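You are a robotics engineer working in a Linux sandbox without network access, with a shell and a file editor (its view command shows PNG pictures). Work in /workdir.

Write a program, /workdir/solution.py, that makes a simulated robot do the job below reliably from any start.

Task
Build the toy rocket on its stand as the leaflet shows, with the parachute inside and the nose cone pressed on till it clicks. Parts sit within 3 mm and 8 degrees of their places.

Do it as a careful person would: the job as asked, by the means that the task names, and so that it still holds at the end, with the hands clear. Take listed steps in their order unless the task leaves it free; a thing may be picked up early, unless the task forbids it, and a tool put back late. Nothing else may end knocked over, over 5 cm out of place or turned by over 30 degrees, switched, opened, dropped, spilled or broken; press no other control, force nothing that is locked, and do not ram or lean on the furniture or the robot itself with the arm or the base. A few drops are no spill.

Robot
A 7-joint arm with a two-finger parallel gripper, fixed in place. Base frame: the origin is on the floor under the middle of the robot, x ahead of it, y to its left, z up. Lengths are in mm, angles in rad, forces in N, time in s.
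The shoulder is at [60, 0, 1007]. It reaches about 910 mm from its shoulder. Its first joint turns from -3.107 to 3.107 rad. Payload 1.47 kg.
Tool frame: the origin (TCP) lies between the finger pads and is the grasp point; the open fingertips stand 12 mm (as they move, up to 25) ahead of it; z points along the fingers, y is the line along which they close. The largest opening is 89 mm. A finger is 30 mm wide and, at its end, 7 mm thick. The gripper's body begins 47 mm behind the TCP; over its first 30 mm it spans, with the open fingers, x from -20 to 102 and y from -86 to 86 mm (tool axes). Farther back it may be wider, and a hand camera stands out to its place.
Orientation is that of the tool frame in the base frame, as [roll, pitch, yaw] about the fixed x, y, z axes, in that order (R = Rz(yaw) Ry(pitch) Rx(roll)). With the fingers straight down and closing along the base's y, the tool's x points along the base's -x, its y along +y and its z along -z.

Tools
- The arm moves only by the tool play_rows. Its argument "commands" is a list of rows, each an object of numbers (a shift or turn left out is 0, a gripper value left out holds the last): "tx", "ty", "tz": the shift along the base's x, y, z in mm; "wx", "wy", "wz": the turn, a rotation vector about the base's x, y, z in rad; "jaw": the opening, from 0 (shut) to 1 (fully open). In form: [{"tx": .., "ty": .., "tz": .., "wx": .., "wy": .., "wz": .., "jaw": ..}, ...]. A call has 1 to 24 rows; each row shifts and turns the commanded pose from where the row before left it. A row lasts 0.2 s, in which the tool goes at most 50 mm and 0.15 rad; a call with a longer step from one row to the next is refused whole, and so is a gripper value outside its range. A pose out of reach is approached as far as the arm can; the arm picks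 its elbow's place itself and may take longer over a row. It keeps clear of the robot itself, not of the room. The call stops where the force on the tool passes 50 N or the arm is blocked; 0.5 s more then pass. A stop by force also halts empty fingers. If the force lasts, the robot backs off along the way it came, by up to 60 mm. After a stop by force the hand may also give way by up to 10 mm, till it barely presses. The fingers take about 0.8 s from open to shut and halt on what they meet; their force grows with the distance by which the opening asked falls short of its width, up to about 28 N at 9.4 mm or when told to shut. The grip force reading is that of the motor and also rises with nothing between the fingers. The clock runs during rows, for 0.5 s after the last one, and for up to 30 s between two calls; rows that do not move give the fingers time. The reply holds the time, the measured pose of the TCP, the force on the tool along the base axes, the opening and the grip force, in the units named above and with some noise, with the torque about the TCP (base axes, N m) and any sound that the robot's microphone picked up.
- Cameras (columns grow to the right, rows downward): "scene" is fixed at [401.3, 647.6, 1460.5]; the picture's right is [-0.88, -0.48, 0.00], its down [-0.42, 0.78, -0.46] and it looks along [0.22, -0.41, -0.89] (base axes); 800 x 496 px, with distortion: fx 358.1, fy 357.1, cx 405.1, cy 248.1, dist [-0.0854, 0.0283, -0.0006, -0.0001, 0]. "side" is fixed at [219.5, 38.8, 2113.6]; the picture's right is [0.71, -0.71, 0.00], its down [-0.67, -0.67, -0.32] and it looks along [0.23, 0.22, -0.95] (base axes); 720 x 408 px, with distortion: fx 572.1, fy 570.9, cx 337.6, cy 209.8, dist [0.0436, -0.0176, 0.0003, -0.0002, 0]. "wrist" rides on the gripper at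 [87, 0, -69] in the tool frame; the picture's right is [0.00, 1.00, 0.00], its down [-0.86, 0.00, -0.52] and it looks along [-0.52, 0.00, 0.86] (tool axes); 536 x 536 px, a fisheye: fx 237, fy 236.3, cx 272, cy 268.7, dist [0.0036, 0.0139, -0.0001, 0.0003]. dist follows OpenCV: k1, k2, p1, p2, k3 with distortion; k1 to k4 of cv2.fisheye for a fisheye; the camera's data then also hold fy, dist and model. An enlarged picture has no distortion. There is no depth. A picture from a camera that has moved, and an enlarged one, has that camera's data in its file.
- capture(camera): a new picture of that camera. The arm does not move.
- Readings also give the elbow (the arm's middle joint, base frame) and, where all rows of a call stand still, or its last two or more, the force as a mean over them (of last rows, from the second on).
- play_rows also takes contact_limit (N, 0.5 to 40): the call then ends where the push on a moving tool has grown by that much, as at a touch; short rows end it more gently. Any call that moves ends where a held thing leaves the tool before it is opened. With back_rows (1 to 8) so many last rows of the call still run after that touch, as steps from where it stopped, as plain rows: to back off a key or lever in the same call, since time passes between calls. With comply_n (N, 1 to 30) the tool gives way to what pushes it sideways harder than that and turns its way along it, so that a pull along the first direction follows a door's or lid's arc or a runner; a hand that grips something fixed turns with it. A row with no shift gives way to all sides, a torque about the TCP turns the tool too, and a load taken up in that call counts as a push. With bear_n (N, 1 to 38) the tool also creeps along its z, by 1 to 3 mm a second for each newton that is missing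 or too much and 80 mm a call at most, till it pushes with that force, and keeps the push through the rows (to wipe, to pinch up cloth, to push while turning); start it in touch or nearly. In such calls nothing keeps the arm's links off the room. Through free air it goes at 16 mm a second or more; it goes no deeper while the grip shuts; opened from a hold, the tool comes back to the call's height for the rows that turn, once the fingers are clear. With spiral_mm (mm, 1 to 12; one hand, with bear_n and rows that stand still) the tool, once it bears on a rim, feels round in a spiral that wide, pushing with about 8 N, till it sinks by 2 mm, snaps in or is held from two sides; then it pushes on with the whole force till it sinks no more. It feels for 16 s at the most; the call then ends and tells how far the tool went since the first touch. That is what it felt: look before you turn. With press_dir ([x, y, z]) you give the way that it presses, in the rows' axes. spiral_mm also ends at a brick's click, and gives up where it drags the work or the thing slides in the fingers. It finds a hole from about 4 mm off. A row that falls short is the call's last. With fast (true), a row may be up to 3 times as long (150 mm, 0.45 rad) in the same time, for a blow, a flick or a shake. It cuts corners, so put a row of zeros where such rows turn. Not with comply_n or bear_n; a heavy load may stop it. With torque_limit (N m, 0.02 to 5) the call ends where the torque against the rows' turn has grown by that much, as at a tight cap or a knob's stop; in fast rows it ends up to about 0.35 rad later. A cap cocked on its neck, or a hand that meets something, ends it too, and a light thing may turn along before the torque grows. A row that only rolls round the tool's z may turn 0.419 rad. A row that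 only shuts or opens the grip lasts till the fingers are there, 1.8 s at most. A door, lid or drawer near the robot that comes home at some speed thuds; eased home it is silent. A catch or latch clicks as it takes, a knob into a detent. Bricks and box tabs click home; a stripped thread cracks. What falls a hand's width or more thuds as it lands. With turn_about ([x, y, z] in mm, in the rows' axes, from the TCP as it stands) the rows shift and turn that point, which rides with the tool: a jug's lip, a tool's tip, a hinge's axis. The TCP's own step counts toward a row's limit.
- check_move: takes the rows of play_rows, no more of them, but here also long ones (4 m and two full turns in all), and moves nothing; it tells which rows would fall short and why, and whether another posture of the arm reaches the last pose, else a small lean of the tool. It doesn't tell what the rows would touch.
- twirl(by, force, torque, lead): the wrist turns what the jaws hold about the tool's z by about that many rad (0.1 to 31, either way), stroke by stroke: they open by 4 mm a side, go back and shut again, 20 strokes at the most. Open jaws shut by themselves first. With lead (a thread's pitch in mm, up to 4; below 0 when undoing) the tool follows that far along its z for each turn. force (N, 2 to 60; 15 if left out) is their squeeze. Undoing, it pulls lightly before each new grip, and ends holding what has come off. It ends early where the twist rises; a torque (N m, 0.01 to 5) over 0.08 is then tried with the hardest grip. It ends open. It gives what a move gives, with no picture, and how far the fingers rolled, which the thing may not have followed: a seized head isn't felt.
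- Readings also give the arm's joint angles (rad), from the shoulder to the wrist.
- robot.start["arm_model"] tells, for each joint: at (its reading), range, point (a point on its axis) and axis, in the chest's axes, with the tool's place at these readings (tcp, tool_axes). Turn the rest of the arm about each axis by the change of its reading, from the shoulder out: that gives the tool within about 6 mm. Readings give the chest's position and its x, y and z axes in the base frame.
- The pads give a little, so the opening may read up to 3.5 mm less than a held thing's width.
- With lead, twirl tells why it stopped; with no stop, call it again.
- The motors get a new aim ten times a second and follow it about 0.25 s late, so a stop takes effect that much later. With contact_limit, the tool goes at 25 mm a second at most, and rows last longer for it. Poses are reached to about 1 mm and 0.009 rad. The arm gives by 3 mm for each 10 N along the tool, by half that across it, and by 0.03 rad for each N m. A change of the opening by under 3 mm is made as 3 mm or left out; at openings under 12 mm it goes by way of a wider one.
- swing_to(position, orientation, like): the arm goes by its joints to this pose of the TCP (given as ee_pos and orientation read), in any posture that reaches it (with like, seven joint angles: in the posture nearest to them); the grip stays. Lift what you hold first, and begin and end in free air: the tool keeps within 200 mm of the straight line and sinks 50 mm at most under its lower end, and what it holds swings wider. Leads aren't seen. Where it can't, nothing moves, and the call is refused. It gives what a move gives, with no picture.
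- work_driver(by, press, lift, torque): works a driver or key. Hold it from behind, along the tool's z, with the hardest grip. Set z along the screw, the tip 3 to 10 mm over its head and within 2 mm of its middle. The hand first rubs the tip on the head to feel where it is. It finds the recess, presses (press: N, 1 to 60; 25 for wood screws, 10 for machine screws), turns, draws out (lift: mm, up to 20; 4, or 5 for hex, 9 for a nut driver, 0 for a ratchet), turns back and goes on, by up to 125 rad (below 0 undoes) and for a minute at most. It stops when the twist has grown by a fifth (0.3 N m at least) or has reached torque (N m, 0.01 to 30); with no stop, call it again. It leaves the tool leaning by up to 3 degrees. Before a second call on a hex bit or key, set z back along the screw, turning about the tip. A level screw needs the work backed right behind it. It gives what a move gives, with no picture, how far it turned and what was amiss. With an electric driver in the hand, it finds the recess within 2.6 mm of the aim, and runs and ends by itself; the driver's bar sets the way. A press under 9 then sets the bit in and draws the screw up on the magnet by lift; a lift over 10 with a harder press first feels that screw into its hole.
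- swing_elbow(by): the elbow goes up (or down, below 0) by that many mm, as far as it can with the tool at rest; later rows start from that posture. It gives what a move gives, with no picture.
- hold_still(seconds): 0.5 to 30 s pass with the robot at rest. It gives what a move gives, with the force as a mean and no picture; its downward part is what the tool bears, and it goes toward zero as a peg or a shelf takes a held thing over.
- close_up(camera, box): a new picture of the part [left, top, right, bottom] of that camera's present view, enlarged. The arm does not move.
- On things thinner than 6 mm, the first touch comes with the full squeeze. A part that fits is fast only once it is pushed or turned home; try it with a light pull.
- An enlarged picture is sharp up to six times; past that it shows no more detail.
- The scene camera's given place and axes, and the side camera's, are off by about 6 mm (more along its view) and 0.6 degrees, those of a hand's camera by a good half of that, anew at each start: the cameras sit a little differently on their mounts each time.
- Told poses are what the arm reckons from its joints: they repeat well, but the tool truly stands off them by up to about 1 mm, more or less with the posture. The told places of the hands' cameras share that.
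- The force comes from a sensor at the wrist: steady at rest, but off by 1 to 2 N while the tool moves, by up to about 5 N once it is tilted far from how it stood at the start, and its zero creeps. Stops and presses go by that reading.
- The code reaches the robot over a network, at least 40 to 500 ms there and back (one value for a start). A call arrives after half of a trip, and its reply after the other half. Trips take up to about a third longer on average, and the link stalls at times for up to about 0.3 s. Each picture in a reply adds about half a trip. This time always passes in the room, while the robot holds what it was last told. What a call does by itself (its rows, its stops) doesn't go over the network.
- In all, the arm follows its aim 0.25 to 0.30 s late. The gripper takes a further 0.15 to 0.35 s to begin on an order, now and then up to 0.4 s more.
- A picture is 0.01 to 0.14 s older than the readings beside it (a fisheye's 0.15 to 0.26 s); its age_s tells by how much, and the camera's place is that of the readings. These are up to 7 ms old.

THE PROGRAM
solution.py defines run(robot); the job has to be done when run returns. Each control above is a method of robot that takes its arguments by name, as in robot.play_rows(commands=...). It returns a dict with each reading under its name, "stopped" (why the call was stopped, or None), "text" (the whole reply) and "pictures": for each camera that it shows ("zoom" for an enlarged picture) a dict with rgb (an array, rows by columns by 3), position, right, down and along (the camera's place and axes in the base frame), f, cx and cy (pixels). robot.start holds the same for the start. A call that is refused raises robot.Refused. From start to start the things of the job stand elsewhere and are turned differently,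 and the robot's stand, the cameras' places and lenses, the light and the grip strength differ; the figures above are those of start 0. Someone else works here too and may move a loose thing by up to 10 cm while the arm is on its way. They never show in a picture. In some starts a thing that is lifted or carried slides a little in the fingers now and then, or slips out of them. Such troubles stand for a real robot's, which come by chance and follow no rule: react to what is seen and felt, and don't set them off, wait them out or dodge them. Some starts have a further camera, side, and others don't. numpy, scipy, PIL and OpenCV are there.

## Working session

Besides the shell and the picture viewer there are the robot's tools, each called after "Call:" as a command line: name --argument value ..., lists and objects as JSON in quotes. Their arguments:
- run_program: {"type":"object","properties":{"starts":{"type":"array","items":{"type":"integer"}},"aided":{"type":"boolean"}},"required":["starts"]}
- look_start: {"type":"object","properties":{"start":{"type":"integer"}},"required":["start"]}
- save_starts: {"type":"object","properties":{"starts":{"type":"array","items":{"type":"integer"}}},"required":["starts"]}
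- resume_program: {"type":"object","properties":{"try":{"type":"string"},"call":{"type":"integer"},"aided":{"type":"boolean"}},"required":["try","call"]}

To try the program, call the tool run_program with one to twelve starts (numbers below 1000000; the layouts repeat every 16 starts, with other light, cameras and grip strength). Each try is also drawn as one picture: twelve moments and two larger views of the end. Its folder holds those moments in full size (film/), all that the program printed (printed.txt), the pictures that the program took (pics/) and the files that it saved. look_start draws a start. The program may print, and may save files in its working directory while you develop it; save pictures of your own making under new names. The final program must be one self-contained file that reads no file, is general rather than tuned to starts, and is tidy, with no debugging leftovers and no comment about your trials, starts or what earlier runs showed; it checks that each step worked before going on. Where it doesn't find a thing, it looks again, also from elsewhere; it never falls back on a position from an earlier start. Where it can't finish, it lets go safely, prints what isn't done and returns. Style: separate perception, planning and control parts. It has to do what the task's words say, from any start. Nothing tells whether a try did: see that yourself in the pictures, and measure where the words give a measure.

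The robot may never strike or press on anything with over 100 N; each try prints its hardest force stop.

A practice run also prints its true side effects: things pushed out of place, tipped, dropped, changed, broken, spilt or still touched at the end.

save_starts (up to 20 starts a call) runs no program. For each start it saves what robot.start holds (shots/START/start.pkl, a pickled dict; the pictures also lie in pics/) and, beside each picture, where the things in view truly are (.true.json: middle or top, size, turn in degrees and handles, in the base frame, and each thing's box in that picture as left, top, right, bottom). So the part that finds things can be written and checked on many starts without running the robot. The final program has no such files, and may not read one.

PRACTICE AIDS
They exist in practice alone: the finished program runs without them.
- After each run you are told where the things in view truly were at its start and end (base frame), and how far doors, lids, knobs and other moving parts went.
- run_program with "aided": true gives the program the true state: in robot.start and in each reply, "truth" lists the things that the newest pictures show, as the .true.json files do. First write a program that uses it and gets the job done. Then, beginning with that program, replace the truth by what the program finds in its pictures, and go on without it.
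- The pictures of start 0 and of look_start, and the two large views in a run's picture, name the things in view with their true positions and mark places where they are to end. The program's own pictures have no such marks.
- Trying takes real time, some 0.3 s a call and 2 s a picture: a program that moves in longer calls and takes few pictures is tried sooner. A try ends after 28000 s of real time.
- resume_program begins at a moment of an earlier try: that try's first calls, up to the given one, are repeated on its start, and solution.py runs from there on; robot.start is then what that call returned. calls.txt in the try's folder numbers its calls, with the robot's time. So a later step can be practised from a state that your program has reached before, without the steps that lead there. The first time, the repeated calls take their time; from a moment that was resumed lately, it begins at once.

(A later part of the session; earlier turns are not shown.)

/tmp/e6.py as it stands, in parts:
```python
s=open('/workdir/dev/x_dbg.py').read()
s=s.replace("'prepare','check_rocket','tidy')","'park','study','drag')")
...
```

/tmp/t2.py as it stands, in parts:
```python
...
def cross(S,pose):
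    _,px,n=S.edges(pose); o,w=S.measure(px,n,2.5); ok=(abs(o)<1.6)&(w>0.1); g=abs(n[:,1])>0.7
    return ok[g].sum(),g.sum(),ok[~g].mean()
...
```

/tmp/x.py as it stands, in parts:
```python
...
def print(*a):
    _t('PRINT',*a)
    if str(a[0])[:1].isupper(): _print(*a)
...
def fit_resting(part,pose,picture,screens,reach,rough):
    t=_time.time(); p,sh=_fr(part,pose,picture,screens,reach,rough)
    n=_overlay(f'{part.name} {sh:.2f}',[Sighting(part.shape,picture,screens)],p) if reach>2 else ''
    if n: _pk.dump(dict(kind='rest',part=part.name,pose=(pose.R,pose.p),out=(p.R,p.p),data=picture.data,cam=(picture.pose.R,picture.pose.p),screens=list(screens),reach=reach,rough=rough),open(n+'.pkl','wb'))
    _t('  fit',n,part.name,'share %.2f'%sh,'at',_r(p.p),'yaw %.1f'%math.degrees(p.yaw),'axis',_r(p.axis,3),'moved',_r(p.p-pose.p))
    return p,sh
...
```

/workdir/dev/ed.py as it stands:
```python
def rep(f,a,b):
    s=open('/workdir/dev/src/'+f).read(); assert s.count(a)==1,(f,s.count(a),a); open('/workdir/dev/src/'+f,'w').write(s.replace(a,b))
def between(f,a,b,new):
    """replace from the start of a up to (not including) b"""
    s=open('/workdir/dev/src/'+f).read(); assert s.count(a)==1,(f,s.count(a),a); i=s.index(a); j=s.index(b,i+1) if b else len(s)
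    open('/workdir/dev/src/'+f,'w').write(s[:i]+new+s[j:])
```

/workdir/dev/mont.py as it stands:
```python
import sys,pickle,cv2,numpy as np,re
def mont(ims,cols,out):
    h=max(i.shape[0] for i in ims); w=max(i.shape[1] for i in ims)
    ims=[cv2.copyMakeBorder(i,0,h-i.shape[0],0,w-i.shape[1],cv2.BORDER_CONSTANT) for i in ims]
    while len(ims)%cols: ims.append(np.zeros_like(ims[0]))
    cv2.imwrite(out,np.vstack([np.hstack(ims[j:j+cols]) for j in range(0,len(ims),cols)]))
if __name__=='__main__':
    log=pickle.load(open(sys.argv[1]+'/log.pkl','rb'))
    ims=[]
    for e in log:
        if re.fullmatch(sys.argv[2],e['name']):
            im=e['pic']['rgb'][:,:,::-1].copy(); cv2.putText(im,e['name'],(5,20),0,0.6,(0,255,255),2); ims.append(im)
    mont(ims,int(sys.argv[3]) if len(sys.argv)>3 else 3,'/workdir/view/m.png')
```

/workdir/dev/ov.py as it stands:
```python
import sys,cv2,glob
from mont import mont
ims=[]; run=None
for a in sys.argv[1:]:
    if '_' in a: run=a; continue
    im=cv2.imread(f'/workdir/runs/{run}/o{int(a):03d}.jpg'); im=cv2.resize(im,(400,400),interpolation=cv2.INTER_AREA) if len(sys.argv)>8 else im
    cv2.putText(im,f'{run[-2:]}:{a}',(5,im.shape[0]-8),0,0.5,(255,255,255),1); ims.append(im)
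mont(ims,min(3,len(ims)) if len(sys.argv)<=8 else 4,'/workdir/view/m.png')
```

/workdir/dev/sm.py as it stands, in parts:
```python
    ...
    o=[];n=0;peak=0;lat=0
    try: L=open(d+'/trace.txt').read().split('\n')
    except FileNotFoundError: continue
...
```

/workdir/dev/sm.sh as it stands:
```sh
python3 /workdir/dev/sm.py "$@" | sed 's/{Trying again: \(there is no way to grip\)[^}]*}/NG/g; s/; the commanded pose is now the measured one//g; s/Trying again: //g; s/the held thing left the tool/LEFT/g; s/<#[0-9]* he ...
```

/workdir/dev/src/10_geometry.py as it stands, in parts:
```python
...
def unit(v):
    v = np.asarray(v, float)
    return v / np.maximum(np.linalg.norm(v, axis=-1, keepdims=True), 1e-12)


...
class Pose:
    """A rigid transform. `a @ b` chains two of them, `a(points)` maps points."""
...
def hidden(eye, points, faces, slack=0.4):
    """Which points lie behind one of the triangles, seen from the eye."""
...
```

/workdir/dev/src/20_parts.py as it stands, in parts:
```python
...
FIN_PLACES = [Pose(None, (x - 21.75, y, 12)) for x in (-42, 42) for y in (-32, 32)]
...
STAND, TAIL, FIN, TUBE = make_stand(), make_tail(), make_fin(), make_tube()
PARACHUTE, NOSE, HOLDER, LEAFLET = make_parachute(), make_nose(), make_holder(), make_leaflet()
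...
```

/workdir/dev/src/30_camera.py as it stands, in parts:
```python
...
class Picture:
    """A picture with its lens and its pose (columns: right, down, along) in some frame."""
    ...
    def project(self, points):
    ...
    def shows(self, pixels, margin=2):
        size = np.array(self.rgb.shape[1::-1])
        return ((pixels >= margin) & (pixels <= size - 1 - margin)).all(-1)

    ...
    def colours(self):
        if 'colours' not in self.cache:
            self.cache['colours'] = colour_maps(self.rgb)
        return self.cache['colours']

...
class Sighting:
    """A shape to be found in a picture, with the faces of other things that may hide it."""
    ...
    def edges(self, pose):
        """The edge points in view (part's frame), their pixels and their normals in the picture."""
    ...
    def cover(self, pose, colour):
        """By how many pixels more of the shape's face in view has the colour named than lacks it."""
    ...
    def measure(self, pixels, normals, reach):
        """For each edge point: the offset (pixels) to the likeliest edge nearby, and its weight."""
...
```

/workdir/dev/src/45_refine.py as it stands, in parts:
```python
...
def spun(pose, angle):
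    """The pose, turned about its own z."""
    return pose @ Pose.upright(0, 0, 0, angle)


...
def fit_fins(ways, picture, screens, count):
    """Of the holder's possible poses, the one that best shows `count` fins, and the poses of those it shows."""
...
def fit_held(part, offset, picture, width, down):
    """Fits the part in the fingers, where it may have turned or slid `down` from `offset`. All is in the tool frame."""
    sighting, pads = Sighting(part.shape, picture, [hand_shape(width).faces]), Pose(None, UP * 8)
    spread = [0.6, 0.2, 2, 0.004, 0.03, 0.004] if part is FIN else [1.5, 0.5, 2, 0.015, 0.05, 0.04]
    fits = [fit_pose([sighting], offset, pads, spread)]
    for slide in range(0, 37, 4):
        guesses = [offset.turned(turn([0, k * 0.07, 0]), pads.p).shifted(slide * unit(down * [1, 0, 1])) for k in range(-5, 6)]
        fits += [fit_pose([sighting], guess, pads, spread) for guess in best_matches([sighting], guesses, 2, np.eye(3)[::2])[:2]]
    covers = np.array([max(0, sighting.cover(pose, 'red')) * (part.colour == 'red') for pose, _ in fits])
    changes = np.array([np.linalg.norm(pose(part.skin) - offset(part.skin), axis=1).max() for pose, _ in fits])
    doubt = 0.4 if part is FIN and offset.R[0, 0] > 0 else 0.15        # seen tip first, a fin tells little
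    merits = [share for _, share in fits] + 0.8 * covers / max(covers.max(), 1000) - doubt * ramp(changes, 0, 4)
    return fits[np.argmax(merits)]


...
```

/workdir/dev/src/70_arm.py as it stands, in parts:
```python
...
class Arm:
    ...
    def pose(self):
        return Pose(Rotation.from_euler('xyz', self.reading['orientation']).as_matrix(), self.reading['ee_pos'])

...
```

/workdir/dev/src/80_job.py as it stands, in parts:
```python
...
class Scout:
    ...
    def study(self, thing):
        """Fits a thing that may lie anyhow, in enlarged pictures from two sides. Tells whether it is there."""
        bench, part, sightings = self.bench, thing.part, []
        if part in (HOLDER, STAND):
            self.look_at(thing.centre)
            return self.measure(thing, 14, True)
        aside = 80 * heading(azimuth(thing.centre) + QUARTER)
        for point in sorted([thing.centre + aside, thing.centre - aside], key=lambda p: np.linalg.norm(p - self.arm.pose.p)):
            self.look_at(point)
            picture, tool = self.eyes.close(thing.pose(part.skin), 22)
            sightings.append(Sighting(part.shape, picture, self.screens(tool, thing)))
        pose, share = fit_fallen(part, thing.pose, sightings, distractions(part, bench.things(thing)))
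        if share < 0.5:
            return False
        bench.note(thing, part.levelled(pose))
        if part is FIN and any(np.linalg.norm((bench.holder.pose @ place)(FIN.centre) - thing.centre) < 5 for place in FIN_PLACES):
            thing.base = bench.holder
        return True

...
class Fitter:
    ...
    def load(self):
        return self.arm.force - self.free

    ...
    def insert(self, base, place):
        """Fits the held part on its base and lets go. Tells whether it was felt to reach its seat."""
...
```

View /workdir/view/m.png

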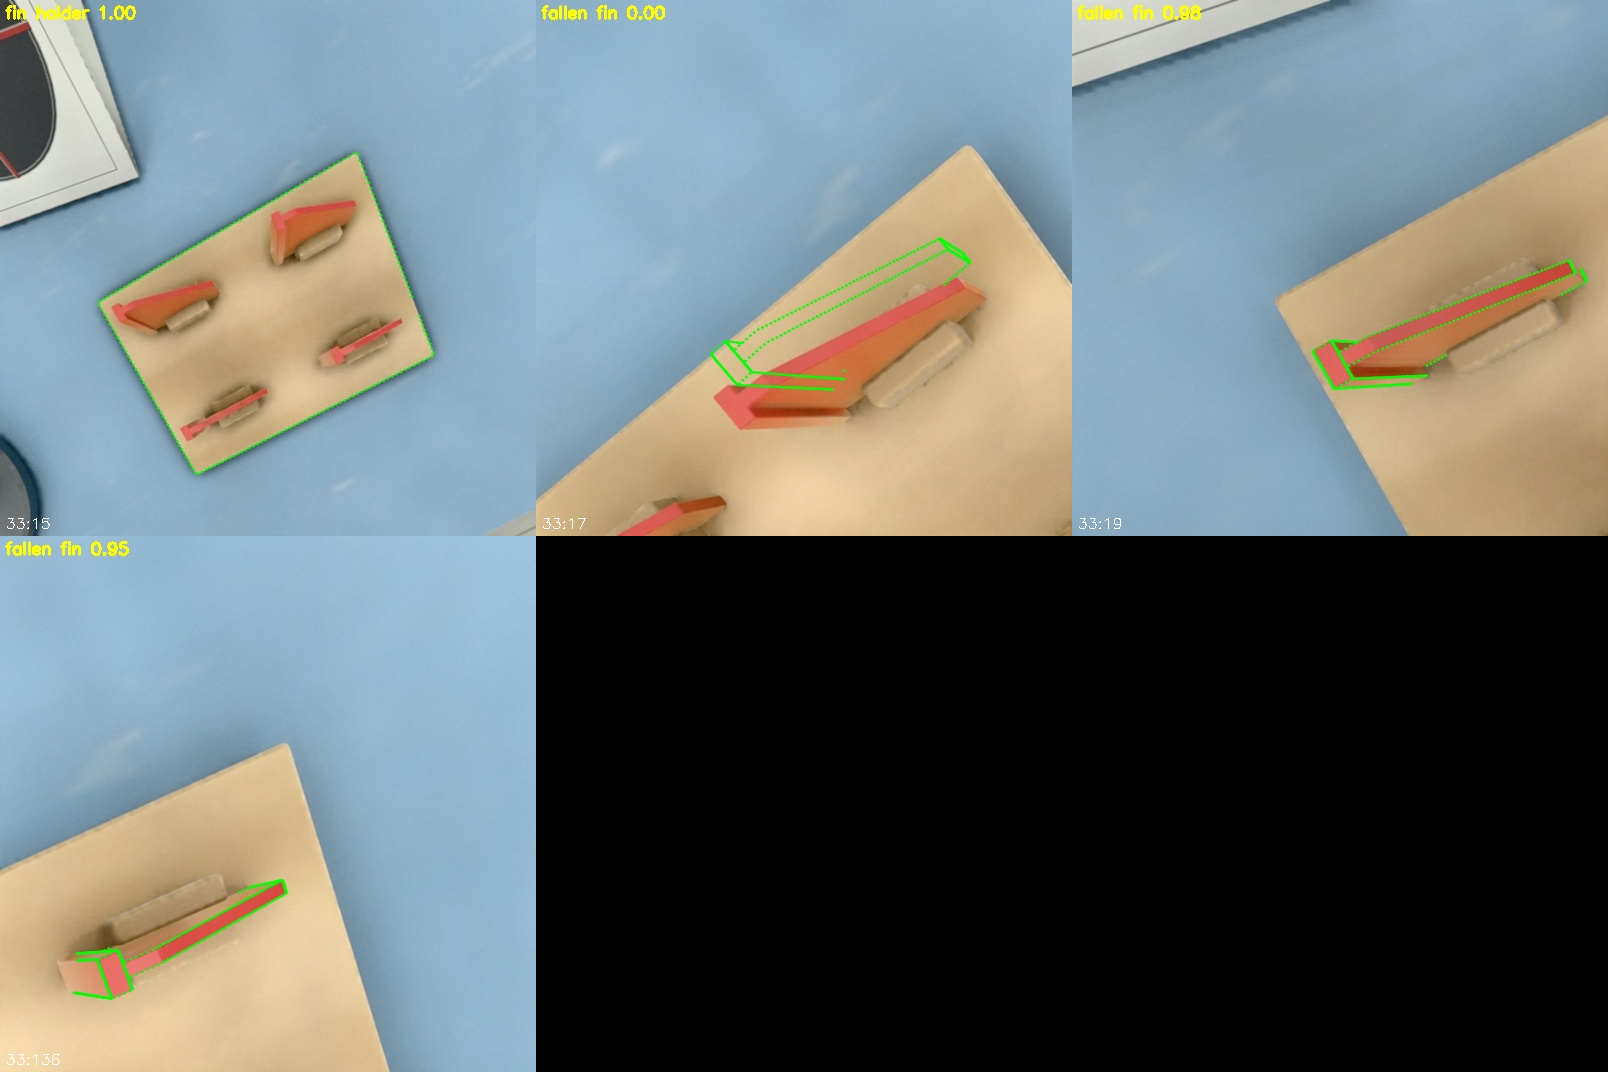

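```bash
cd /workdir/dev && grep -n "def colour_maps" -A32 src/40_survey.py src/*.py | head -60; cat t_fin.py | head -40; cat data.py | head -40
```

```text
src/40_survey.py:10:def colour_maps(rgb):
src/40_survey.py-11-    """How much each pixel looks like each of the kit's colours, with the blue table as the yardstick."""
src/40_survey.py-12-    smooth = cv2.GaussianBlur(rgb.astype(np.float32), (0, 0), 0.8) + 4
src/40_survey.py-13-    red, green, blue = np.log(smooth).transpose(2, 0, 1)
src/40_survey.py-14-    warm, yellow, light = red - green, green - blue, smooth.max(2)
src/40_survey.py-15-    table = (warm + yellow < -0.27) & (light > 60)
src/40_survey.py-16-    if table.mean() > 0.03:
src/40_survey.py-17-        warm, yellow = warm - np.median(warm[table]) - 0.26, yellow - np.median(yellow[table]) - 0.19
src/40_survey.py-18-        light = light / np.median(light[table])
src/40_survey.py-19-    else:
src/40_survey.py-20-        light = light / 160
src/40_survey.py-21-    tint = warm + yellow
src/40_survey.py-22-    grey = ramp(np.abs(warm) + np.abs(yellow), 0.32, 0.2)
src/40_survey.py-23-    return {'table': ramp(tint, -0.22, -0.34) * ramp(tint, -1.0, -0.8) * ramp(light, 0.5, 0.68),
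src/40_survey.py-24-            'dark': np.maximum(ramp(light, 0.68, 0.5) * ramp(tint, 0.3, 0.15), grey * ramp(light, 1.0, 0.8)),
src/40_survey.py-25-            'white': grey * ramp(light, 0.8, 1.0),
src/40_survey.py-26-            'red': ramp(warm - 0.6 * np.maximum(yellow, 0), 0.3, 0.6),
src/40_survey.py-27-            'orange': ramp(tint, 0.5, 1.1) * ramp(yellow - 0.4 * warm, -0.05, 0.15),
src/40_survey.py-28-            'wood': ramp(yellow, 0.12, 0.25) * ramp(tint, 1.4, 1.0)}
src/40_survey.py-29-
src/40_survey.py-30-
src/40_survey.py-31-def silhouette(picture, solids, grow=0):
src/40_survey.py-32-    mask = np.zeros(picture.rgb.shape[:2], np.uint8)
src/40_survey.py-33-    for solid in solids:
src/40_survey.py-34-        pixels = picture.project(solid.skin(20))
src/40_survey.py-35-        pixels = pixels[pixels[:, 0] > -1e3].round().astype(np.int32)
src/40_survey.py-36-        if len(pixels) > 2:
src/40_survey.py-37-            hull = cv2.convexHull(pixels)
src/40_survey.py-38-            cv2.fillConvexPoly(mask, hull, 1)
src/40_survey.py-39-            cv2.polylines(mask, [hull], True, 1, 1 + 2 * grow)
src/40_survey.py-40-    return mask > 0
src/40_survey.py-41-
src/40_survey.py-42-
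--
src/40_survey.py:10:def colour_maps(rgb):
src/40_survey.py-11-    """How much each pixel looks like each of the kit's colours, with the blue table as the yardstick."""
src/40_survey.py-12-    smooth = cv2.GaussianBlur(rgb.astype(np.float32), (0, 0), 0.8) + 4
src/40_survey.py-13-    red, green, blue = np.log(smooth).transpose(2, 0, 1)
src/40_survey.py-14-    warm, yellow, light = red - green, green - blue, smooth.max(2)
src/40_survey.py-15-    table = (warm + yellow < -0.27) & (light > 60)
src/40_survey.py-16-    if table.mean() > 0.03:
src/40_survey.py-17-        warm, yellow = warm - np.median(warm[table]) - 0.26, yellow - np.median(yellow[table]) - 0.19
src/40_survey.py-18-        light = light / np.median(light[table])
src/40_survey.py-19-    else:
src/40_survey.py-20-        light = light / 160
src/40_survey.py-21-    tint = warm + yellow
src/40_survey.py-22-    grey = ramp(np.abs(warm) + np.abs(yellow), 0.32, 0.2)
src/40_survey.py-23-    return {'table': ramp(tint, -0.22, -0.34) * ramp(tint, -1.0, -0.8) * ramp(light, 0.5, 0.68),
src/40_survey.py-24-            'dark': np.maximum(ramp(light, 0.68, 0.5) * ramp(tint, 0.3, 0.15), grey * ramp(light, 1.0, 0.8)),
src/40_survey.py-25-            'white': grey * ramp(light, 0.8, 1.0),
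src/40_survey.py-26-            'red': ramp(warm - 0.6 * np.maximum(yellow, 0), 0.3, 0.6),
src/40_survey.py-27-            'orange': ramp(tint, 0.5, 1.1) * ramp(yellow - 0.4 * warm, -0.05, 0.15),
src/40_survey.py-28-            'wood': ramp(yellow, 0.12, 0.25) * ramp(tint, 1.4, 1.0)}
src/40_survey.py-29-
src/40_survey.py-30-
src/40_survey.py-31-def silhouette(picture, solids, grow=0):
src/40_survey.py-32-    mask = np.zeros(picture.rgb.shape[:2], np.uint8)
src/40_survey.py-33-    for solid in solids:
src/40_survey.py-34-        pixels = picture.project(solid.skin(20))
src/40_survey.py-35-        pixels = pixels[pixels[:, 0] > -1e3].round().astype(np.int32)
import sys,pickle,glob
sys.path.insert(0,'/workdir')
import numpy as np
src=''.join(open(f).read() for f in sorted(glob.glob('/workdir/dev/src/*.py')))
exec(src)
for f in sys.argv[1:]:
    d=pickle.load(open(f,'rb'))
    if d['part']!='fin': continue
    pic=Picture(d['data'],Pose(*d['cam'])); pose=Pose(*d['pose'])
    if d['kind']=='held':
        s=[Sighting(FIN.shape,pic,[hand_shape(d['width']).faces])]
        for spread in ([3,.2,3,.004,.06,.004],[.5,.2,3,.004,.03,.004],[.5,.2,.5,.004,.01,.004]):
            p,sh=fit_pose(s,pose,Pose(None,UP*8),spread)
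            print(f[-20:],'held',spread[0],spread[2],'foot moved',(pose.inv()@p).p.round(2),turn_vector((pose.inv()@p).R).round(3),round(sh,2))
    else:
        s=[Sighting(FIN.shape,pic,d['screens'])]
        for z in (1,.3,.1):
            p,sh=fit_pose(s,Pose(d['out'][0],np.r_[d['out'][1][:2],752]),Pose(None,pose(FIN.centre)),[8,8,z,.004,.004,.15])
            print(f[-20:],'rest',z,(Pose(*d['out']).inv()@p).p.round(2),p.p.round(2),round(sh,2))
import sys,pickle; sys.path[:0]=['/workdir','/workdir/dev']
from solution import *
from truth import truth
def run_of(s): return f'/workdir/runs/009_start{s}' if s==17 or s>=24 else f'/workdir/runs/008_start{s}'
def log_of(s): return pickle.load(open(run_of(s)+'/log.pkl','rb'))
def wides(s): return [Picture(e['pic']) for e in log_of(s) if e['name'].startswith('wide')]
```

```bash
cd /workdir/dev && cat > t_slots.py <<'EOF'
import sys,pickle,glob,re
import numpy as np
exec(''.join(open(f).read() for f in sorted(glob.glob('/workdir/dev/src/*.py'))))
def shares(s,pose):
    picture, faces = s.picture, pose(s.shape.faces)
    blends = np.array([c for c in itertools.product(range(1, 8), repeat=3) if sum(c) == 9]) / 9
    rays = faces.mean(1) - picture.pose.p
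    normals = np.cross(faces[:, 1] - faces[:, 0], faces[:, 2] - faces[:, 0])
    cos=np.abs((unit(normals)*unit(rays)).sum(1))
    areas = np.abs((normals * unit(rays)).sum(1)) / (rays ** 2).sum(1) * picture.focal[0] ** 2 / 2 / len(blends)
    points = (blends @ faces).reshape(-1, 3)
    pixels = picture.project(points)
    keep = picture.shows(pixels) & ~hidden(picture.pose.p, points, np.concatenate([faces, s.screens]))
    u, v = pixels[keep].round().astype(int).T
    red=picture.colours()['red'][v,u]; a=areas.repeat(len(blends))[keep]; c=cos.repeat(len(blends))[keep]
    return (red@a)/max(a.sum(),1), (red@(a*c*c))/max((a*c*c).sum(),1), a.sum()
out=[]
for d in sorted(glob.glob('/workdir/runs/02[05]_start*')):
    L=open(d+'/trace.txt').read()
    for n in re.findall(r'fit (o\d+) fin holder share',L):
        k=pickle.load(open(f'{d}/{n}.pkl','rb'))
        pic=Picture(k['data'],Pose(*k['cam'])); pose=Pose(*k['out'])
        best=None
        for way in ([pose,spun(pose,math.pi)] if not out or out[-1][0]!=d else [pose]):
            cheeks=[k['screens'][0],way(HOLDER.shape.faces)]
            r=[]
            for place in FIN_PLACES:
                p,sh=fit_resting(FIN,way@place,pic,cheeks,2,False)
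                r.append((sh,*shares(Sighting(FIN.shape,pic,cheeks),p)))
            r=np.array(r)
            if best is None or r[:,0].sum()>best[:,0].sum(): best,worse=r,best
            else: worse=r
        out.append((d,n,best,worse))
pickle.dump(out,open('/tmp/slots.pkl','wb'))
EOF
time python3 t_slots.py; python3 - <<'EOF'
import pickle,numpy as np
o=pickle.load(open('/tmp/slots.pkl','rb'))
a=np.vstack([x[2] for x in o]); print(len(o),len(a))
bins=[0,.02,.05,.1,.15,.2,.3,.4,.5,.7,1.01]
print(bins)
for lo,hi in ((0,.55),(.55,.7),(.7,.85),(.85,1.01)):
    m=(a[:,0]>=lo)&(a[:,0]<hi); print('share',lo,hi,np.histogram(a[m,1],bins)[0],np.histogram(a[m,2],bins)[0])
w=np.vstack([x[3] for x in o if x[3] is not None]); 
for lo,hi in ((0,.55),(.55,.7),(.7,.85),(.85,1.01)):
    m=(w[:,0]>=lo)&(w[:,0]<hi); print('wrong way',lo,hi,np.histogram(w[m,1],bins)[0],np.histogram(w[m,2],bins)[0])
EOF
```

```text
127 508
[0, 0.02, 0.05, 0.1, 0.15, 0.2, 0.3, 0.4, 0.5, 0.7, 1.01]
share 0 0.55 [207   0   0   0   0   0   0   0   0   0] [207   0   0   0   0   0   0   0   0   0]
share 0.55 0.7 [38  3  4  0  0  0  0  0  0  0] [44  1  0  0  0  0  0  0  0  0]
share 0.7 0.85 [7 0 0 0 0 0 0 0 2 7] [7 0 0 0 0 0 0 0 0 9]
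share 0.85 1.01 [  0   0   0   0   0   0   1  34 108  97] [  0   0   0   0   0   0   0   0   0 240]
wrong way 0 0.55 [ 0  0  0  2  3  8 17 18  4  0] [ 0  0  0  0  0 14 20 15  3  0]
wrong way 0.55 0.7 [0 1 0 0 2 3 9 4 8 0] [0 0 1 0 3 4 7 5 5 2]
wrong way 0.7 0.85 [0 0 0 0 0 2 5 1 3 4] [0 0 0 0 0 0 1 2 6 6]
wrong way 0.85 1.01 [0 0 0 0 0 0 0 0 0 2] [0 0 0 0 0 0 0 0 0 2]
real	0m17.359s
user	0m32.843s
sys	0m0.879s
```

```bash
cd /workdir/dev && rm -rf bak/src_025 && cp -r src bak/src_025 && python3 - <<'EOF'
from ed import *
between('30_camera.py','    def cover(self, pose, colour):','    def measure(self, pixels','''    def cover(self, pose, colour):
        """By how many pixels more of the shape's face in view has the colour named than lacks it.

        A face seen at a glancing angle mirrors what is around it, so the lack of colour counts less there.
        """
        picture, faces = self.picture, pose(self.shape.faces)
        blends = np.array([c for c in itertools.product(range(1, 8), repeat=3) if sum(c) == 9]) / 9
        rays = faces.mean(1) - picture.pose.p
        normals = np.cross(faces[:, 1] - faces[:, 0], faces[:, 2] - faces[:, 0])
        areas = np.abs((normals * unit(rays)).sum(1)) / (rays ** 2).sum(1) * picture.focal[0] ** 2 / 2 / len(blends)
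        squareness = np.minimum(1, 2 * (unit(normals) * unit(rays)).sum(1) ** 2)
        points = (blends @ faces).reshape(-1, 3)
        pixels = picture.project(points)
        keep = picture.shows(pixels) & ~hidden(picture.pose.p, points, np.concatenate([faces, self.screens]))
        face, (u, v) = np.flatnonzero(keep) // len(blends), pixels[keep].round().astype(int).T
        has = picture.colours()[colour][v, u]
        return float((has - (1 - has) * squareness[face]) @ areas[face])

''')
EOF
sed -n '/def cover/,/def measure/p' src/30_camera.py | tail -8
cat > t_cmp.py <<'EOF'
"""compare held / fallen fits of two source trees on saved pictures"""
import sys,pickle,glob,re,time
import numpy as np
def load(d):
    g={}; exec(''.join(open(f).read() for f in sorted(glob.glob(d+'/*.py'))),g); return g
A,B=load('/workdir/dev/bak/src_025'),load('/workdir/dev/src')
kind,pat=sys.argv[1:3]; n=0; t0=time.time()
for d in sorted(glob.glob(f'/workdir/runs/{pat}_start*')):
    L=open(d+'/trace.txt').read()
    for o,name in re.findall(kind+r' (o\d+) (fin|nose cone|tail section) share',L):
        if kind=='fallen' and name!='fin' and False: continue
        k=pickle.load(open(f'{d}/{o}.pkl','rb')); res=[]
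        for g in (A,B):
            part=[p for p in (g['FIN'],g['NOSE'],g['TAIL']) if p.name==name][0]
            if part.colour!='red': break
            P=g['Pose']
            if kind=='held':
                p,sh=g['fit_held'](part,P(*k['pose']),g['Picture'](k['data'],P(*k['cam'])),k['width'],k['down'])
            else:
                ss=[g['Sighting'](part.shape,g['Picture'](dd,P(*c)),[s]) for dd,c,s in zip(k['datas'],k['cams'],k['screens'])]
                so=[g['Solid'](a,b,P(R,q)) for a,b,R,q in k['solids']]
                p,sh=g['fit_fallen'](part,P(*k['pose']),ss,so)
            res.append((p(part.skin),sh,p(part.centre),np.linalg.norm(p(part.skin)-P(*k['pose'])(part.skin),axis=1).max()))
        if len(res)<2: continue
        n+=1; dif=np.linalg.norm(res[0][0]-res[1][0],axis=1).max()
        if dif>1 or abs(res[0][1]-res[1][1])>.1: print(d[-11:],o,name,'diff %.1f'%dif,'share %.2f %.2f'%(res[0][1],res[1][1]),'change %.1f %.1f'%(res[0][3],res[1][3]),res[1][2].round(0))
print(n,'compared',round(time.time()-t0),'s')
EOF
grep -n "class Solid" -A8 src/*.py | head -12; (timeout 550 python3 t_cmp.py held '02[05]' > /tmp/h.txt 2>&1 &) ; timeout 550 python3 t_cmp.py fallen '02[345]' | tail -30; sleep 5; tail -30 /tmp/h.txt
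```

```text
        points = (blends @ faces).reshape(-1, 3)
        pixels = picture.project(points)
        keep = picture.shows(pixels) & ~hidden(picture.pose.p, points, np.concatenate([faces, self.screens]))
        face, (u, v) = np.flatnonzero(keep) // len(blends), pixels[keep].round().astype(int).T
        has = picture.colours()[colour][v, u]
        return float((has - (1 - has) * squareness[face]) @ areas[face])

    def measure(self, pixels, normals, reach):
src/20_parts.py:9:class Solid:
src/20_parts.py-10-    """A box, or the cylinder along z that just fits into it, for collision tests."""
src/20_parts.py-11-
src/20_parts.py-12-    def __init__(self, x, y, z, turned=False, pose=None):
src/20_parts.py-13-        self.spans = np.array([x, y, z], float)
src/20_parts.py-14-        self.turned = turned
src/20_parts.py-15-        self.pose = pose or Pose()
src/20_parts.py-16-        self.skins = {}
src/20_parts.py-17-Traceback (most recent call last):
  File "/workdir/dev/t_cmp.py", line 21, in <module>
    so=[g['Solid'](a,b,P(R,q)) for a,b,R,q in k['solids']]
        ~~~~~~~~~~^^^^^^^^^^^^
  File "<string>", line 212, in __init__
ValueError: setting an array element with a sequence. The requested array has an inhomogeneous shape after 1 dimensions. The detected shape was (3,) + inhomogeneous part.
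```

```bash
cd /workdir/dev && sed -i "s/g\['Solid'\](a,b,P(R,q))/g['Solid'](*a,b,P(R,q))/" t_cmp.py && timeout 560 python3 t_cmp.py fallen '02[345]' | tail -30; echo; tail -30 /tmp/h.txt
```

```text
020_start14 o061 nose cone diff 1.4 share 0.78 0.79 change 1.1 1.0 [-6. -0. 10.]
/020_start7 o034 fin diff 8.9 share 0.82 0.87 change 5.8 5.5 [ 8.  0. 12.]
230 compared 341 s
```

```bash
cd /workdir/dev && (timeout 500 python3 -u t_cmp.py fallen '025' > /tmp/f1.txt 2>&1 &); (timeout 500 python3 -u t_cmp.py fallen '024' > /tmp/f2.txt 2>&1 &); grep -n -B3 -A12 "held o034" ../runs/020_start7/trace.txt | cut -c1-200; cat > /tmp/two.py <<'EOF'
import sys,pickle,glob,cv2
sys.path.insert(0,'/workdir/dev')
import numpy as np
from mont import mont
def load(d):
    g={}; exec(''.join(open(f).read() for f in sorted(glob.glob(d+'/*.py'))),g); return g
A,B=load('/workdir/dev/bak/src_025'),load('/workdir/dev/src')
k=pickle.load(open(sys.argv[1],'rb')); ims=[]
for g in (A,B):
    P=g['Pose']; pic=g['Picture'](k['data'],P(*k['cam']))
    p,sh=g['fit_held'](g['FIN'],P(*k['pose']),pic,k['width'],k['down'])
    s=g['Sighting'](g['FIN'].shape,pic,[g['hand_shape'](k['width']).faces]); im=pic.rgb[:,:,::-1].copy()
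    for u in s.edges(p)[1]: cv2.circle(im,(int(u[0]*8),int(u[1]*8)),6,(0,255,0),-1,cv2.LINE_AA,3)
    ims.append(im); print(sh,s.cover(p,'red'),s.cover(P(*k['pose']),'red'))
mont(ims,2,'/workdir/view/m.png')
EOF
python3 /tmp/two.py ../runs/020_start7/o034.pkl
```

```text
285-#165 t253 swing_to 0 [0.0, 0.0, 0.0]   -> [582.0, 229.3, 921.2] F [-0.3, 0.0, 0.4] w 2.9 q [0.4, 0.4, -0.0, 1.7, 0.0, 1.1, 1.9] | 
286-  held o033 fin share 0.73 slid [0.35, -0.02, -1.31] turn [-0.0, -0.004, -0.0]
287-#167 t256 play_rows 6 [0.0, 0.0, -25.0] {'contact_limit': 4}  -> [581.7, 228.6, 896.5] F [-0.4, 0.0, 0.6] w 2.9 q [0.4, 0.4, -0.0, 1.7, 0.0, 1.0, 1.9] | 
288:  held o034 fin share 0.82 slid [-3.17, 0.12, 4.61] turn [0.0, 0.037, 0.002]
289-#169 t258 play_rows 8 [0.0, 0.0, 25.0]   -> [581.8, 228.8, 921.6] F [-0.3, -0.1, 0.3] w 2.9 q [0.4, 0.4, -0.0, 1.7, 0.0, 1.1, 1.9] | 
290-PRINT Trying again: the fin has slid in the fingers
291->> advance fin tail section
292->> insert tail section
293->> travel
294-#170 t260 play_rows 6 [0.3, -3.0, 3.2]   -> [581.9, 226.3, 924.4] F [-0.3, -0.3, 0.6] w 2.9 q [0.4, 0.4, -0.0, 1.7, 0.0, 1.1, 1.9] | 
295-  held o035 fin share 0.91 slid [0.2, 0.02, -0.21] turn [0.0, -0.001, -0.0]
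296-#172 t263 play_rows 6 [0.0, 0.0, -25.0] {'contact_limit': 4}  -> [582.4, 226.4, 899.6] F [-0.5, -0.4, 0.6] w 2.9 q [0.4, 0.4, -0.0, 1.7, 0.0, 1.0, 1.9] | 
297-  held o036 fin share 0.86 slid [-0.36, 0.01, 0.43] turn [0.0, 0.003, 0.0]
298-  fit o037 tail section share 0.92 at [586.1, 164.9, 766.9] yaw 94.2 axis [0.004, 0.001, 1.0] moved [0.2, 0.1, 0.0]
299-#174 t265 play_rows 3 [1.0, -18.5, 0.0]   -> [583.4, 207.5, 899.7] F [-0.4, -0.2, 0.5] w 2.9 q [0.4, 0.4, -0.0, 1.8, 0.0, 1.0, 1.8] | 
300-#175 t267 play_rows 8 [0.0, 0.0, -29.7] {'contact_limit': 4}  -> [583.5, 208.2, 869.5] F [-0.5, -0.0, 0.3] w 2.9 q [0.4, 0.4, -0.0, 1.8, 0.0, 0.9, 1.8] | 
0.8214285714285714 4952.026964045384 5124.266517583345
0.8686868686868687 4731.244330657897 5189.138016835315
```

View /workdir/view/m.png

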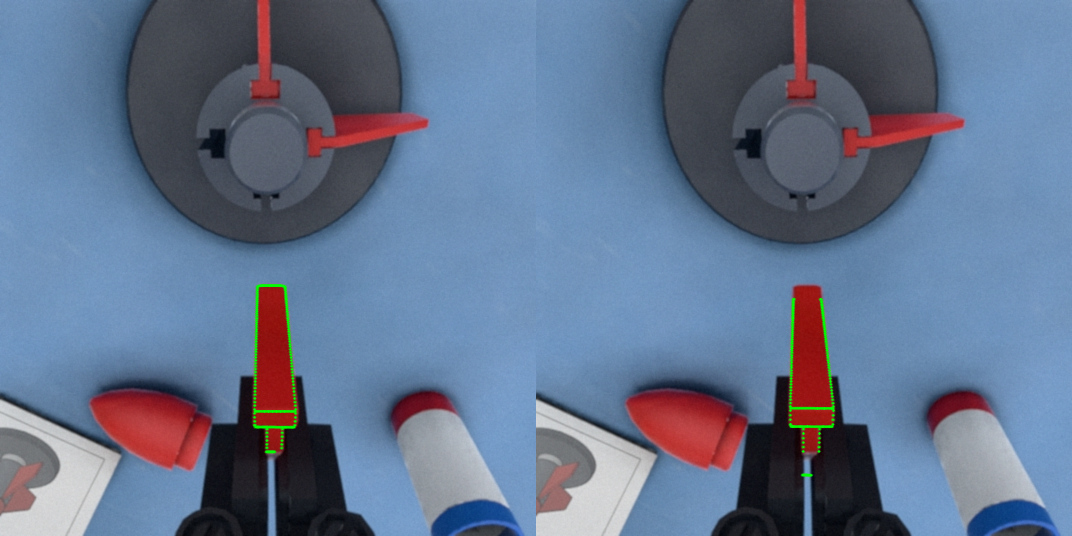

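```bash
sleep 420; cat /tmp/f1.txt /tmp/f2.txt | cut -c1-120
```

```text
025_start33 o017 fin diff 21.8 share 0.00 0.57 change 0.0 21.8 [641. 124. 782.]
025_start33 o025 fin diff 100.1 share 0.00 0.61 change 0.0 100.1 [642. 124. 782.]
025_start33 o027 fin diff 24.3 share 0.00 0.58 change 0.0 24.3 [641. 123. 782.]
025_start33 o040 fin diff 21.3 share 0.00 0.77 change 0.0 21.3 [642. 123. 780.]
025_start33 o053 fin diff 96.3 share 0.00 0.69 change 0.0 96.3 [641. 123. 780.]
025_start33 o066 fin diff 99.6 share 0.00 0.59 change 0.0 99.6 [641. 123. 782.]
025_start33 o080 fin diff 99.8 share 0.00 0.61 change 0.0 99.8 [641. 123. 782.]
025_start33 o094 fin diff 99.1 share 0.00 0.58 change 0.0 99.1 [641. 122. 782.]
025_start33 o108 fin diff 95.7 share 0.00 0.92 change 0.0 95.7 [641. 123. 779.]
025_start33 o122 fin diff 97.5 share 0.00 0.63 change 0.0 97.5 [641. 123. 783.]
025_start35 o020 fin diff 19.8 share 0.00 0.95 change 0.0 19.8 [608.  77. 779.]
025_start35 o022 fin diff 74.6 share 0.00 0.95 change 0.0 74.6 [609.  77. 778.]
025_start35 o035 fin diff 19.6 share 0.00 0.96 change 0.0 19.6 [608.  77. 778.]
025_start35 o037 fin diff 96.7 share 0.00 0.88 change 0.0 96.7 [608.  76. 779.]
025_start36 o079 fin diff 1.6 share 0.70 0.75 change 27.1 27.0 [ 441. -476.  780.]
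025_start37 o024 fin diff 18.3 share 0.00 0.95 change 0.0 18.3 [618.  47. 777.]
025_start40 o020 fin diff 70.6 share 0.00 0.90 change 0.0 70.6 [735. -61. 776.]
025_start40 o022 fin diff 23.9 share 0.00 0.56 change 0.0 23.9 [735. -60. 785.]
34 compared 351 s
024_start12 o029 fin diff 96.1 share 0.00 0.95 change 0.0 96.1 [ 502. -323.  779.]
/024_start3 o033 fin diff 98.4 share 0.00 0.68 change 0.0 98.4 [608.  77. 782.]
/024_start3 o223 nose cone diff 39.9 share 0.00 0.36 change 8.0 47.4 [441. 400. 788.]
/024_start3 o270 nose cone diff 99.6 share 0.00 0.31 change 20.1 93.7 [442. 403. 785.]
56 compared 416 s
```

```bash
cd /workdir/dev && python3 - <<'EOF'
from ed import *
rep('30_camera.py','''    def cover(self, pose, colour):
        """By how many pixels more of the shape's face in view has the colour named than lacks it.

        A face seen at a glancing angle mirrors what is around it, so the lack of colour counts less there.
        """''','''    def cover(self, pose, colour, strict=False):
        """By how many pixels more of the shape's face in view has the colour named than lacks it.

        A face seen at a glancing angle mirrors what is around it; unless `strict`, its lack of colour counts less.
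        """''')
rep('30_camera.py','''        squareness = np.minimum(1, 2 * (unit(normals) * unit(rays)).sum(1) ** 2)''','''        weights = np.clip(2 * (unit(normals) * unit(rays)).sum(1) ** 2, strict, 1)''')
rep('30_camera.py','''(1 - has) * squareness[face]''','''(1 - has) * weights[face]''')
rep('45_refine.py','''max(0, sighting.cover(pose, 'red')) *''','''max(0, sighting.cover(pose, 'red', strict=True)) *''')
rep('80_job.py','''        if part is FIN and any(np.linalg.norm((bench.holder.pose @ place)(FIN.centre) - thing.centre) < 5 for place in FIN_PLACES):
            thing.base = bench.holder
''','''        for slot in [bench.holder.pose @ place for place in FIN_PLACES if part is FIN and bench.holder.pose is not None]:
            if np.linalg.norm(slot(FIN.corners) - pose(FIN.corners), axis=1).mean() < 7:
                thing.base, thing.pose = bench.holder, slot
''')
EOF
cat > /tmp/sl.py <<'EOF'
import sys,pickle,glob,re
import numpy as np
exec(''.join(open(f).read() for f in sorted(glob.glob('/workdir/dev/src/*.py'))))
for d in sorted(glob.glob('/workdir/runs/02[05]_start*')):
    L=open(d+'/trace.txt').read(); o=[]
    for i,n in enumerate(re.findall(r'fit (o\d+) fin holder share',L)):
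        k=pickle.load(open(f'{d}/{n}.pkl','rb'))
        pic=Picture(k['data'],Pose(*k['cam'])); pose=Pose(*k['out'])
        way,fins=fit_fins([pose,spun(pose,math.pi)] if i==0 else [pose],pic,[k['screens'][0]],4)
        o.append(len(fins))
    print(d[-7:],''.join(map(str,o)),end=' | ')
EOF
python3 /tmp/sl.py
```

```text
_start1 4321 | start10 4321 | start11 4321 | start12 4321 | start13 43210000000 | start14 4321 | start15 4321 | _start5 4321 | _start6 43210000000 | _start7 4321 | _start8 4321 | _start9 4321111100000000 | start32 4321 | start33 432111111 | start34 4321 | start35 4321 | start36 4321 | start37 4321 | start38 4321 | start39 4321 | start40 4321 | start41 4321 | start42 4321 | start43 4321 | 
```

```bash
cd /workdir/dev && for s in 32 36 37; do grep -v '^#' ../runs/025_start$s/trace.txt | grep -E "search tail|fit o0(0|1)[0-9] tail|view o00[5-9]|view o01[0-2]|fallen o01[0-9] tail" | head -9 | cut -c1-150; done; W=900 bash sm.sh 025 34 35 38 39 40 41 42 43 | sed 's/FALLEN[^]]*]//g'
```

```text
  search tail section 0.87U[430.0, 240.0] 0.64L[430.0, 245.0] 0.29L[660.0, 892.0]
  view o005 stand 0.80/1.0 nose  -0.15/0.0 parac 0.36/1.0 body  0.54/0.8
  view o008 stand 0.91/1.0 nose  -0.50/0.0 parac 0.45/1.0 body  0.66/0.8
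  view o010 fin h 0.89/0.6 nose  0.86/1.0 tail  0.88/1.0 body  0.51/0.6
  fit o011 tail section share 0.96 at [431.1, 240.4, 740.7] yaw 61.5 axis [0.002, 0.002, 1.0] moved [1.3, 0.4, 0.7]
  fit o012 tail section share 0.04 at [426.1, 236.8, 740.1] yaw 61.3 axis [0.0, -0.0, 1.0] moved [-5.1, -3.7, 0.1]
  fit o014 tail section share 0.02 at [439.9, 226.2, 740.0] yaw 142.1 axis [-0.0, -0.0, 1.0] moved [8.8, -14.3, -0.0]
  search tail section 0.88U[484.0, 195.0] 0.70L[486.0, 190.0] 0.23L[578.0, 181.0]
  fit o016 tail section share 0.88 at [484.2, 192.0, 740.5] yaw 61.3 axis [0.0, 0.002, 1.0] moved [0.5, -3.0, 0.5]
  search tail section 0.86U[364.0, -50.0] 0.56L[355.0, -55.0] 0.31U[570.0, -166.0]
  view o005 fin h 0.89/0.7 stand 0.94/1.0 nose  0.84/1.0 parac 0.69/1.0 tail  0.70/0.1 body  0.67/1.0
  view o007 stand 0.80/1.0 nose  0.87/1.0 parac 0.64/1.0 tail  0.86/1.0 body  0.65/1.0
  fit o008 tail section share 0.96 at [361.1, -51.3, 740.7] yaw 21.3 axis [-0.0, -0.006, 1.0] moved [-2.6, -1.3, 0.7]
  fit o009 tail section share 0.08 at [355.4, -51.2, 739.9] yaw 22.0 axis [0.0, -0.0, 1.0] moved [-5.7, 0.4, -0.1]
  view o010 stand 0.91/1.0 nose  0.87/1.0 parac 0.62/1.0 tail  -0.01/1.0 body  0.64/1.0
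  fit o011 tail section share 0.09 at [351.0, -63.5, 740.0] yaw 22.1 axis [0.0, -0.0, 1.0] moved [-10.1, -11.9, -0.0]
  view o012 stand 0.91/1.0 nose  0.86/1.0 parac 0.62/1.0 tail  -0.01/1.0 body  0.64/1.0
  search tail section 0.82U[460.0, -40.0] 0.56L[465.0, -35.0] 0.30L[433.0, -429.0]
  search tail section 0.75U[385.0, 605.0] 0.71L[385.0, 609.0] 0.53L[375.0, 638.0]
  view o005 fin h 0.86/0.6 stand 0.88/1.0 nose  0.84/1.0 parac 0.64/0.9 tail  0.78/0.4 body  0.58/1.0
  view o007 stand 0.78/0.6 nose  -0.07/0.0 tail  0.88/1.0 body  0.57/0.6
  fit o008 tail section share 0.99 at [384.1, 603.3, 739.8] yaw 24.0 axis [-0.001, 0.002, 1.0] moved [-0.7, -1.7, -0.2]
  fit o009 tail section share 0.12 at [380.0, 605.6, 740.0] yaw 22.6 axis [-0.0, 0.0, 1.0] moved [-4.0, 2.2, -0.0]
  view o010 stand 0.75/0.6 nose  -0.10/0.0 tail  -0.04/1.0 body  0.54/0.6
  fit o011 tail section share 0.15 at [375.9, 615.9, 740.0] yaw 101.3 axis [-0.0, 0.0, 1.0] moved [-8.1, 12.6, 0.0]
  view o012 stand 0.77/0.6 nose  -0.13/0.0 tail  -0.05/1.0 body  0.54/0.6
  search tail section 0.70U[330.0, 616.0] 0.63L[335.0, 615.0] 0.38L[309.0, 642.0]
025_start34 | tail: L0.2 F6/3 h-0.2 | fin: {locate fin}  n6 L-0.1 F7/5 h-0.1 | fin: HELD o027 0.94 [1.3, -0.1, -1.5] [-0.0, -0.01, -0.0] n6 L0.5 F7/2 h-1.5 | fin: n6 L0.4 F7/1 h0.1 | fin: HELD o041 0.91 [-1.8, 0.0, 2.8] [0.0, 0.03, 0.0] n33 L-2.3 F6/4 h-0.1 PL-1.7 F9/1 h-1.1 h-0.9 h-1.0 h-0.9 h7.3 PL-0.8 F9/2 h-0.9 | body: L-0.4 F6/1 h-0.4 | para: L35.5/35 F0/0 h7.5 | nose: L-0.0 F8/0 h0.5 SNAP PL-0.2 F20/2 h-1.4 {The rocket is built.}
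025_start35 | tail: L-0.1 F6/3 h0.3 | fin: {locate fin}   n6 L-0.1 F7/5 h-0.2 | fin: {locate fin}   n9 L-0.6 F6/3 h-0.5 | fin: {locate fin}  n6 L0.6 F6/3 h-0.2 | fin: n6 L-0.9 F6/2 h-1.0 h-2.6 h-1.2 h7.6 PL-0.3 F8/2 h-0.1 h1.9 | body: L-0.2 F6/1 h-0.1 | para: L35.8/35 F0/0 h1.6 | nose: L0.5 F7/1 h0.6 SNAP PL-0.0 F20/2 h-1.0 {The rocket is built.}
025_start38 | tail: L0.1 F7/2 h0.0 | fin: {locate fin}  HELD o023 0.95 [-1.6, 0.1, 2.0] [-0.0, 0.02, 0.0] n29 L-1.1 F8/5 h-0.1 | fin: {locate fin}  HELD o036 0.87 [-1.6, 0.0, 2.1] [0.0, 0.03, 0.0] n6 L-1.1 F7/4 h-0.2 | fin: n6 L-0.1 F5/1 h-1.1 | fin: HELD o050 0.92 [-1.5, 0.0, 2.7] [0.0, 0.03, 0.0] n6 L-2.2 F9/3 h0.0(o053 0.00) h0.6 PL-1.9 F8/2 h0.3 h0.4 h3.0 h0.2 h0.7 | body: L-0.1 F6/2 h-0.3 | para: L35.9/35 F0/0 h-3.0 | nose: L-0.6 F6/1 h0.6 SNAP PL-0.4 F28/2 h-1.2 {The rocket is built.}
025_start39 | tail: L0.2 F6/2 h0.3 | fin: {locate fin}  HELD o020 0.93 [-1.5, 0.0, 2.3] [0.0, 0.02, 0.0] n12 L-1.6 F8/4 h-0.2 | fin: n6 L0.0 F5/2 h-0.8 | fin: n6 L-1.2 F6/1 h-1.2 | fin: n6 L-1.0 F5/3 h0.0 h-0.0 h-2.6 h-1.4 h1.7 | body: L-0.3 F6/1 h-0.1 | para: L34.1/34 F0/0 h-1.8 | nose: L0.3 F8/1 h1.6 SNAP PL0.1 F30/3 h-1.2 {The rocket is built.}
025_start40 | tail: L0.6 F8/4 h0.7 | fin: {locate fin}   n6 L-0.9 F5/4 h0.2 | fin: n6 L-1.0 F6/3 h0.6 | fin: HELD o039 0.97 [1.5, 0.0, -3.0] [-0.0, -0.0, 0.0] n6 L0.5 F6/1 h0.5 | fin: n6 L-0.6 F8/4 h1.5 h0.4 h1.7 h0.1 h1.8 | body: L0.6 F7/2 h0.7 | para: L36.1/36 F0/0 h-2.7 | nose: L1.0 F6/1 h2.7 SNAP PL-0.2 F26/2 h-1.0 {The rocket is built.}
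025_start41 | tail: L0.1 F6/2 h0.3 | fin: n6 L19.0/18 F0/0 h12.8 PL-0.6 F8/2 h-0.3 | fin: n6 L0.1 F6/2 h-0.5 | fin: n6 L0.1 F5/2 h0.1 | fin: n5 L0.3 F5/1 h0.2 h4.4 h-0.4 h-0.6 h-0.7 | body: L-0.0 F6/1 h-0.1 | para: L34.4/34 F0/0 h-4.5 | nose: L-0.2 F6/1 h0.5 SNAP PL-0.5 F27/3 h-1.3 {The rocket is built.}
025_start42 | tail: L0.1 F8/4 h0.2 | fin: n6 L-0.3 F6/5 h0.2 HELD o024 0.94 [0.0, 0.1, -2.1] [0.0, -0.0, 0.0] n6 L0.8 F7/2 h-0.5 | fin: n6 L-0.0 F7/1 h0.0 | fin: n10 L-0.7 F7/3 h9.5(o041 0.31) h0.3 h-0.7 h0.6 h-0.1 h0.2 | body: L0.2 F6/1 h-0.2 | para: L35.2/34 F0/0 h-4.2 | nose: L1.4/1 F0/0 h-0.6 SNAP PL-0.8 F22/2 h-1.3 {The rocket is built.}
025_start43 | tail: L-0.1 F8/2 h0.3 | fin: n6 L-1.0 F6/3 h-0.6 | fin: n6 L-1.0 F6/3 h-0.5 | fin: n6 L-1.3 F8/3 h-0.4 | fin: n12 L-1.1 F9/3 h-0.0 h2.0 h-1.5 h0.4 h-0.6 | body: L-0.2 F6/1 h0.3 | para: L32.9/33 F1/0 h-1.2 | nose: L2.4/1 F0/0 h0.5 SNAP PL-0.3 F25/2 h-1.1 {The rocket is built.}
```

```bash
cd /workdir/dev && awk '/held o040/{p=1} p' ../runs/025_start34/trace.txt | grep -v '^#' | head -44 | sed 's/PRINT *//; s/  */ /g' | cut -c1-120 | paste -sd'|' | cut -c1-2600; echo; awk '/held o022/{p=1} p' ../runs/025_start38/trace.txt | grep -v '^#' | head -38 | sed 's/PRINT *//; s/  */ /g' | cut -c1-120| paste -sd'|' | cut -c1-2600; python3 ov.py 025_start34 40 41 42 025_start38 22 23 24
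```

```text
(no output)
```

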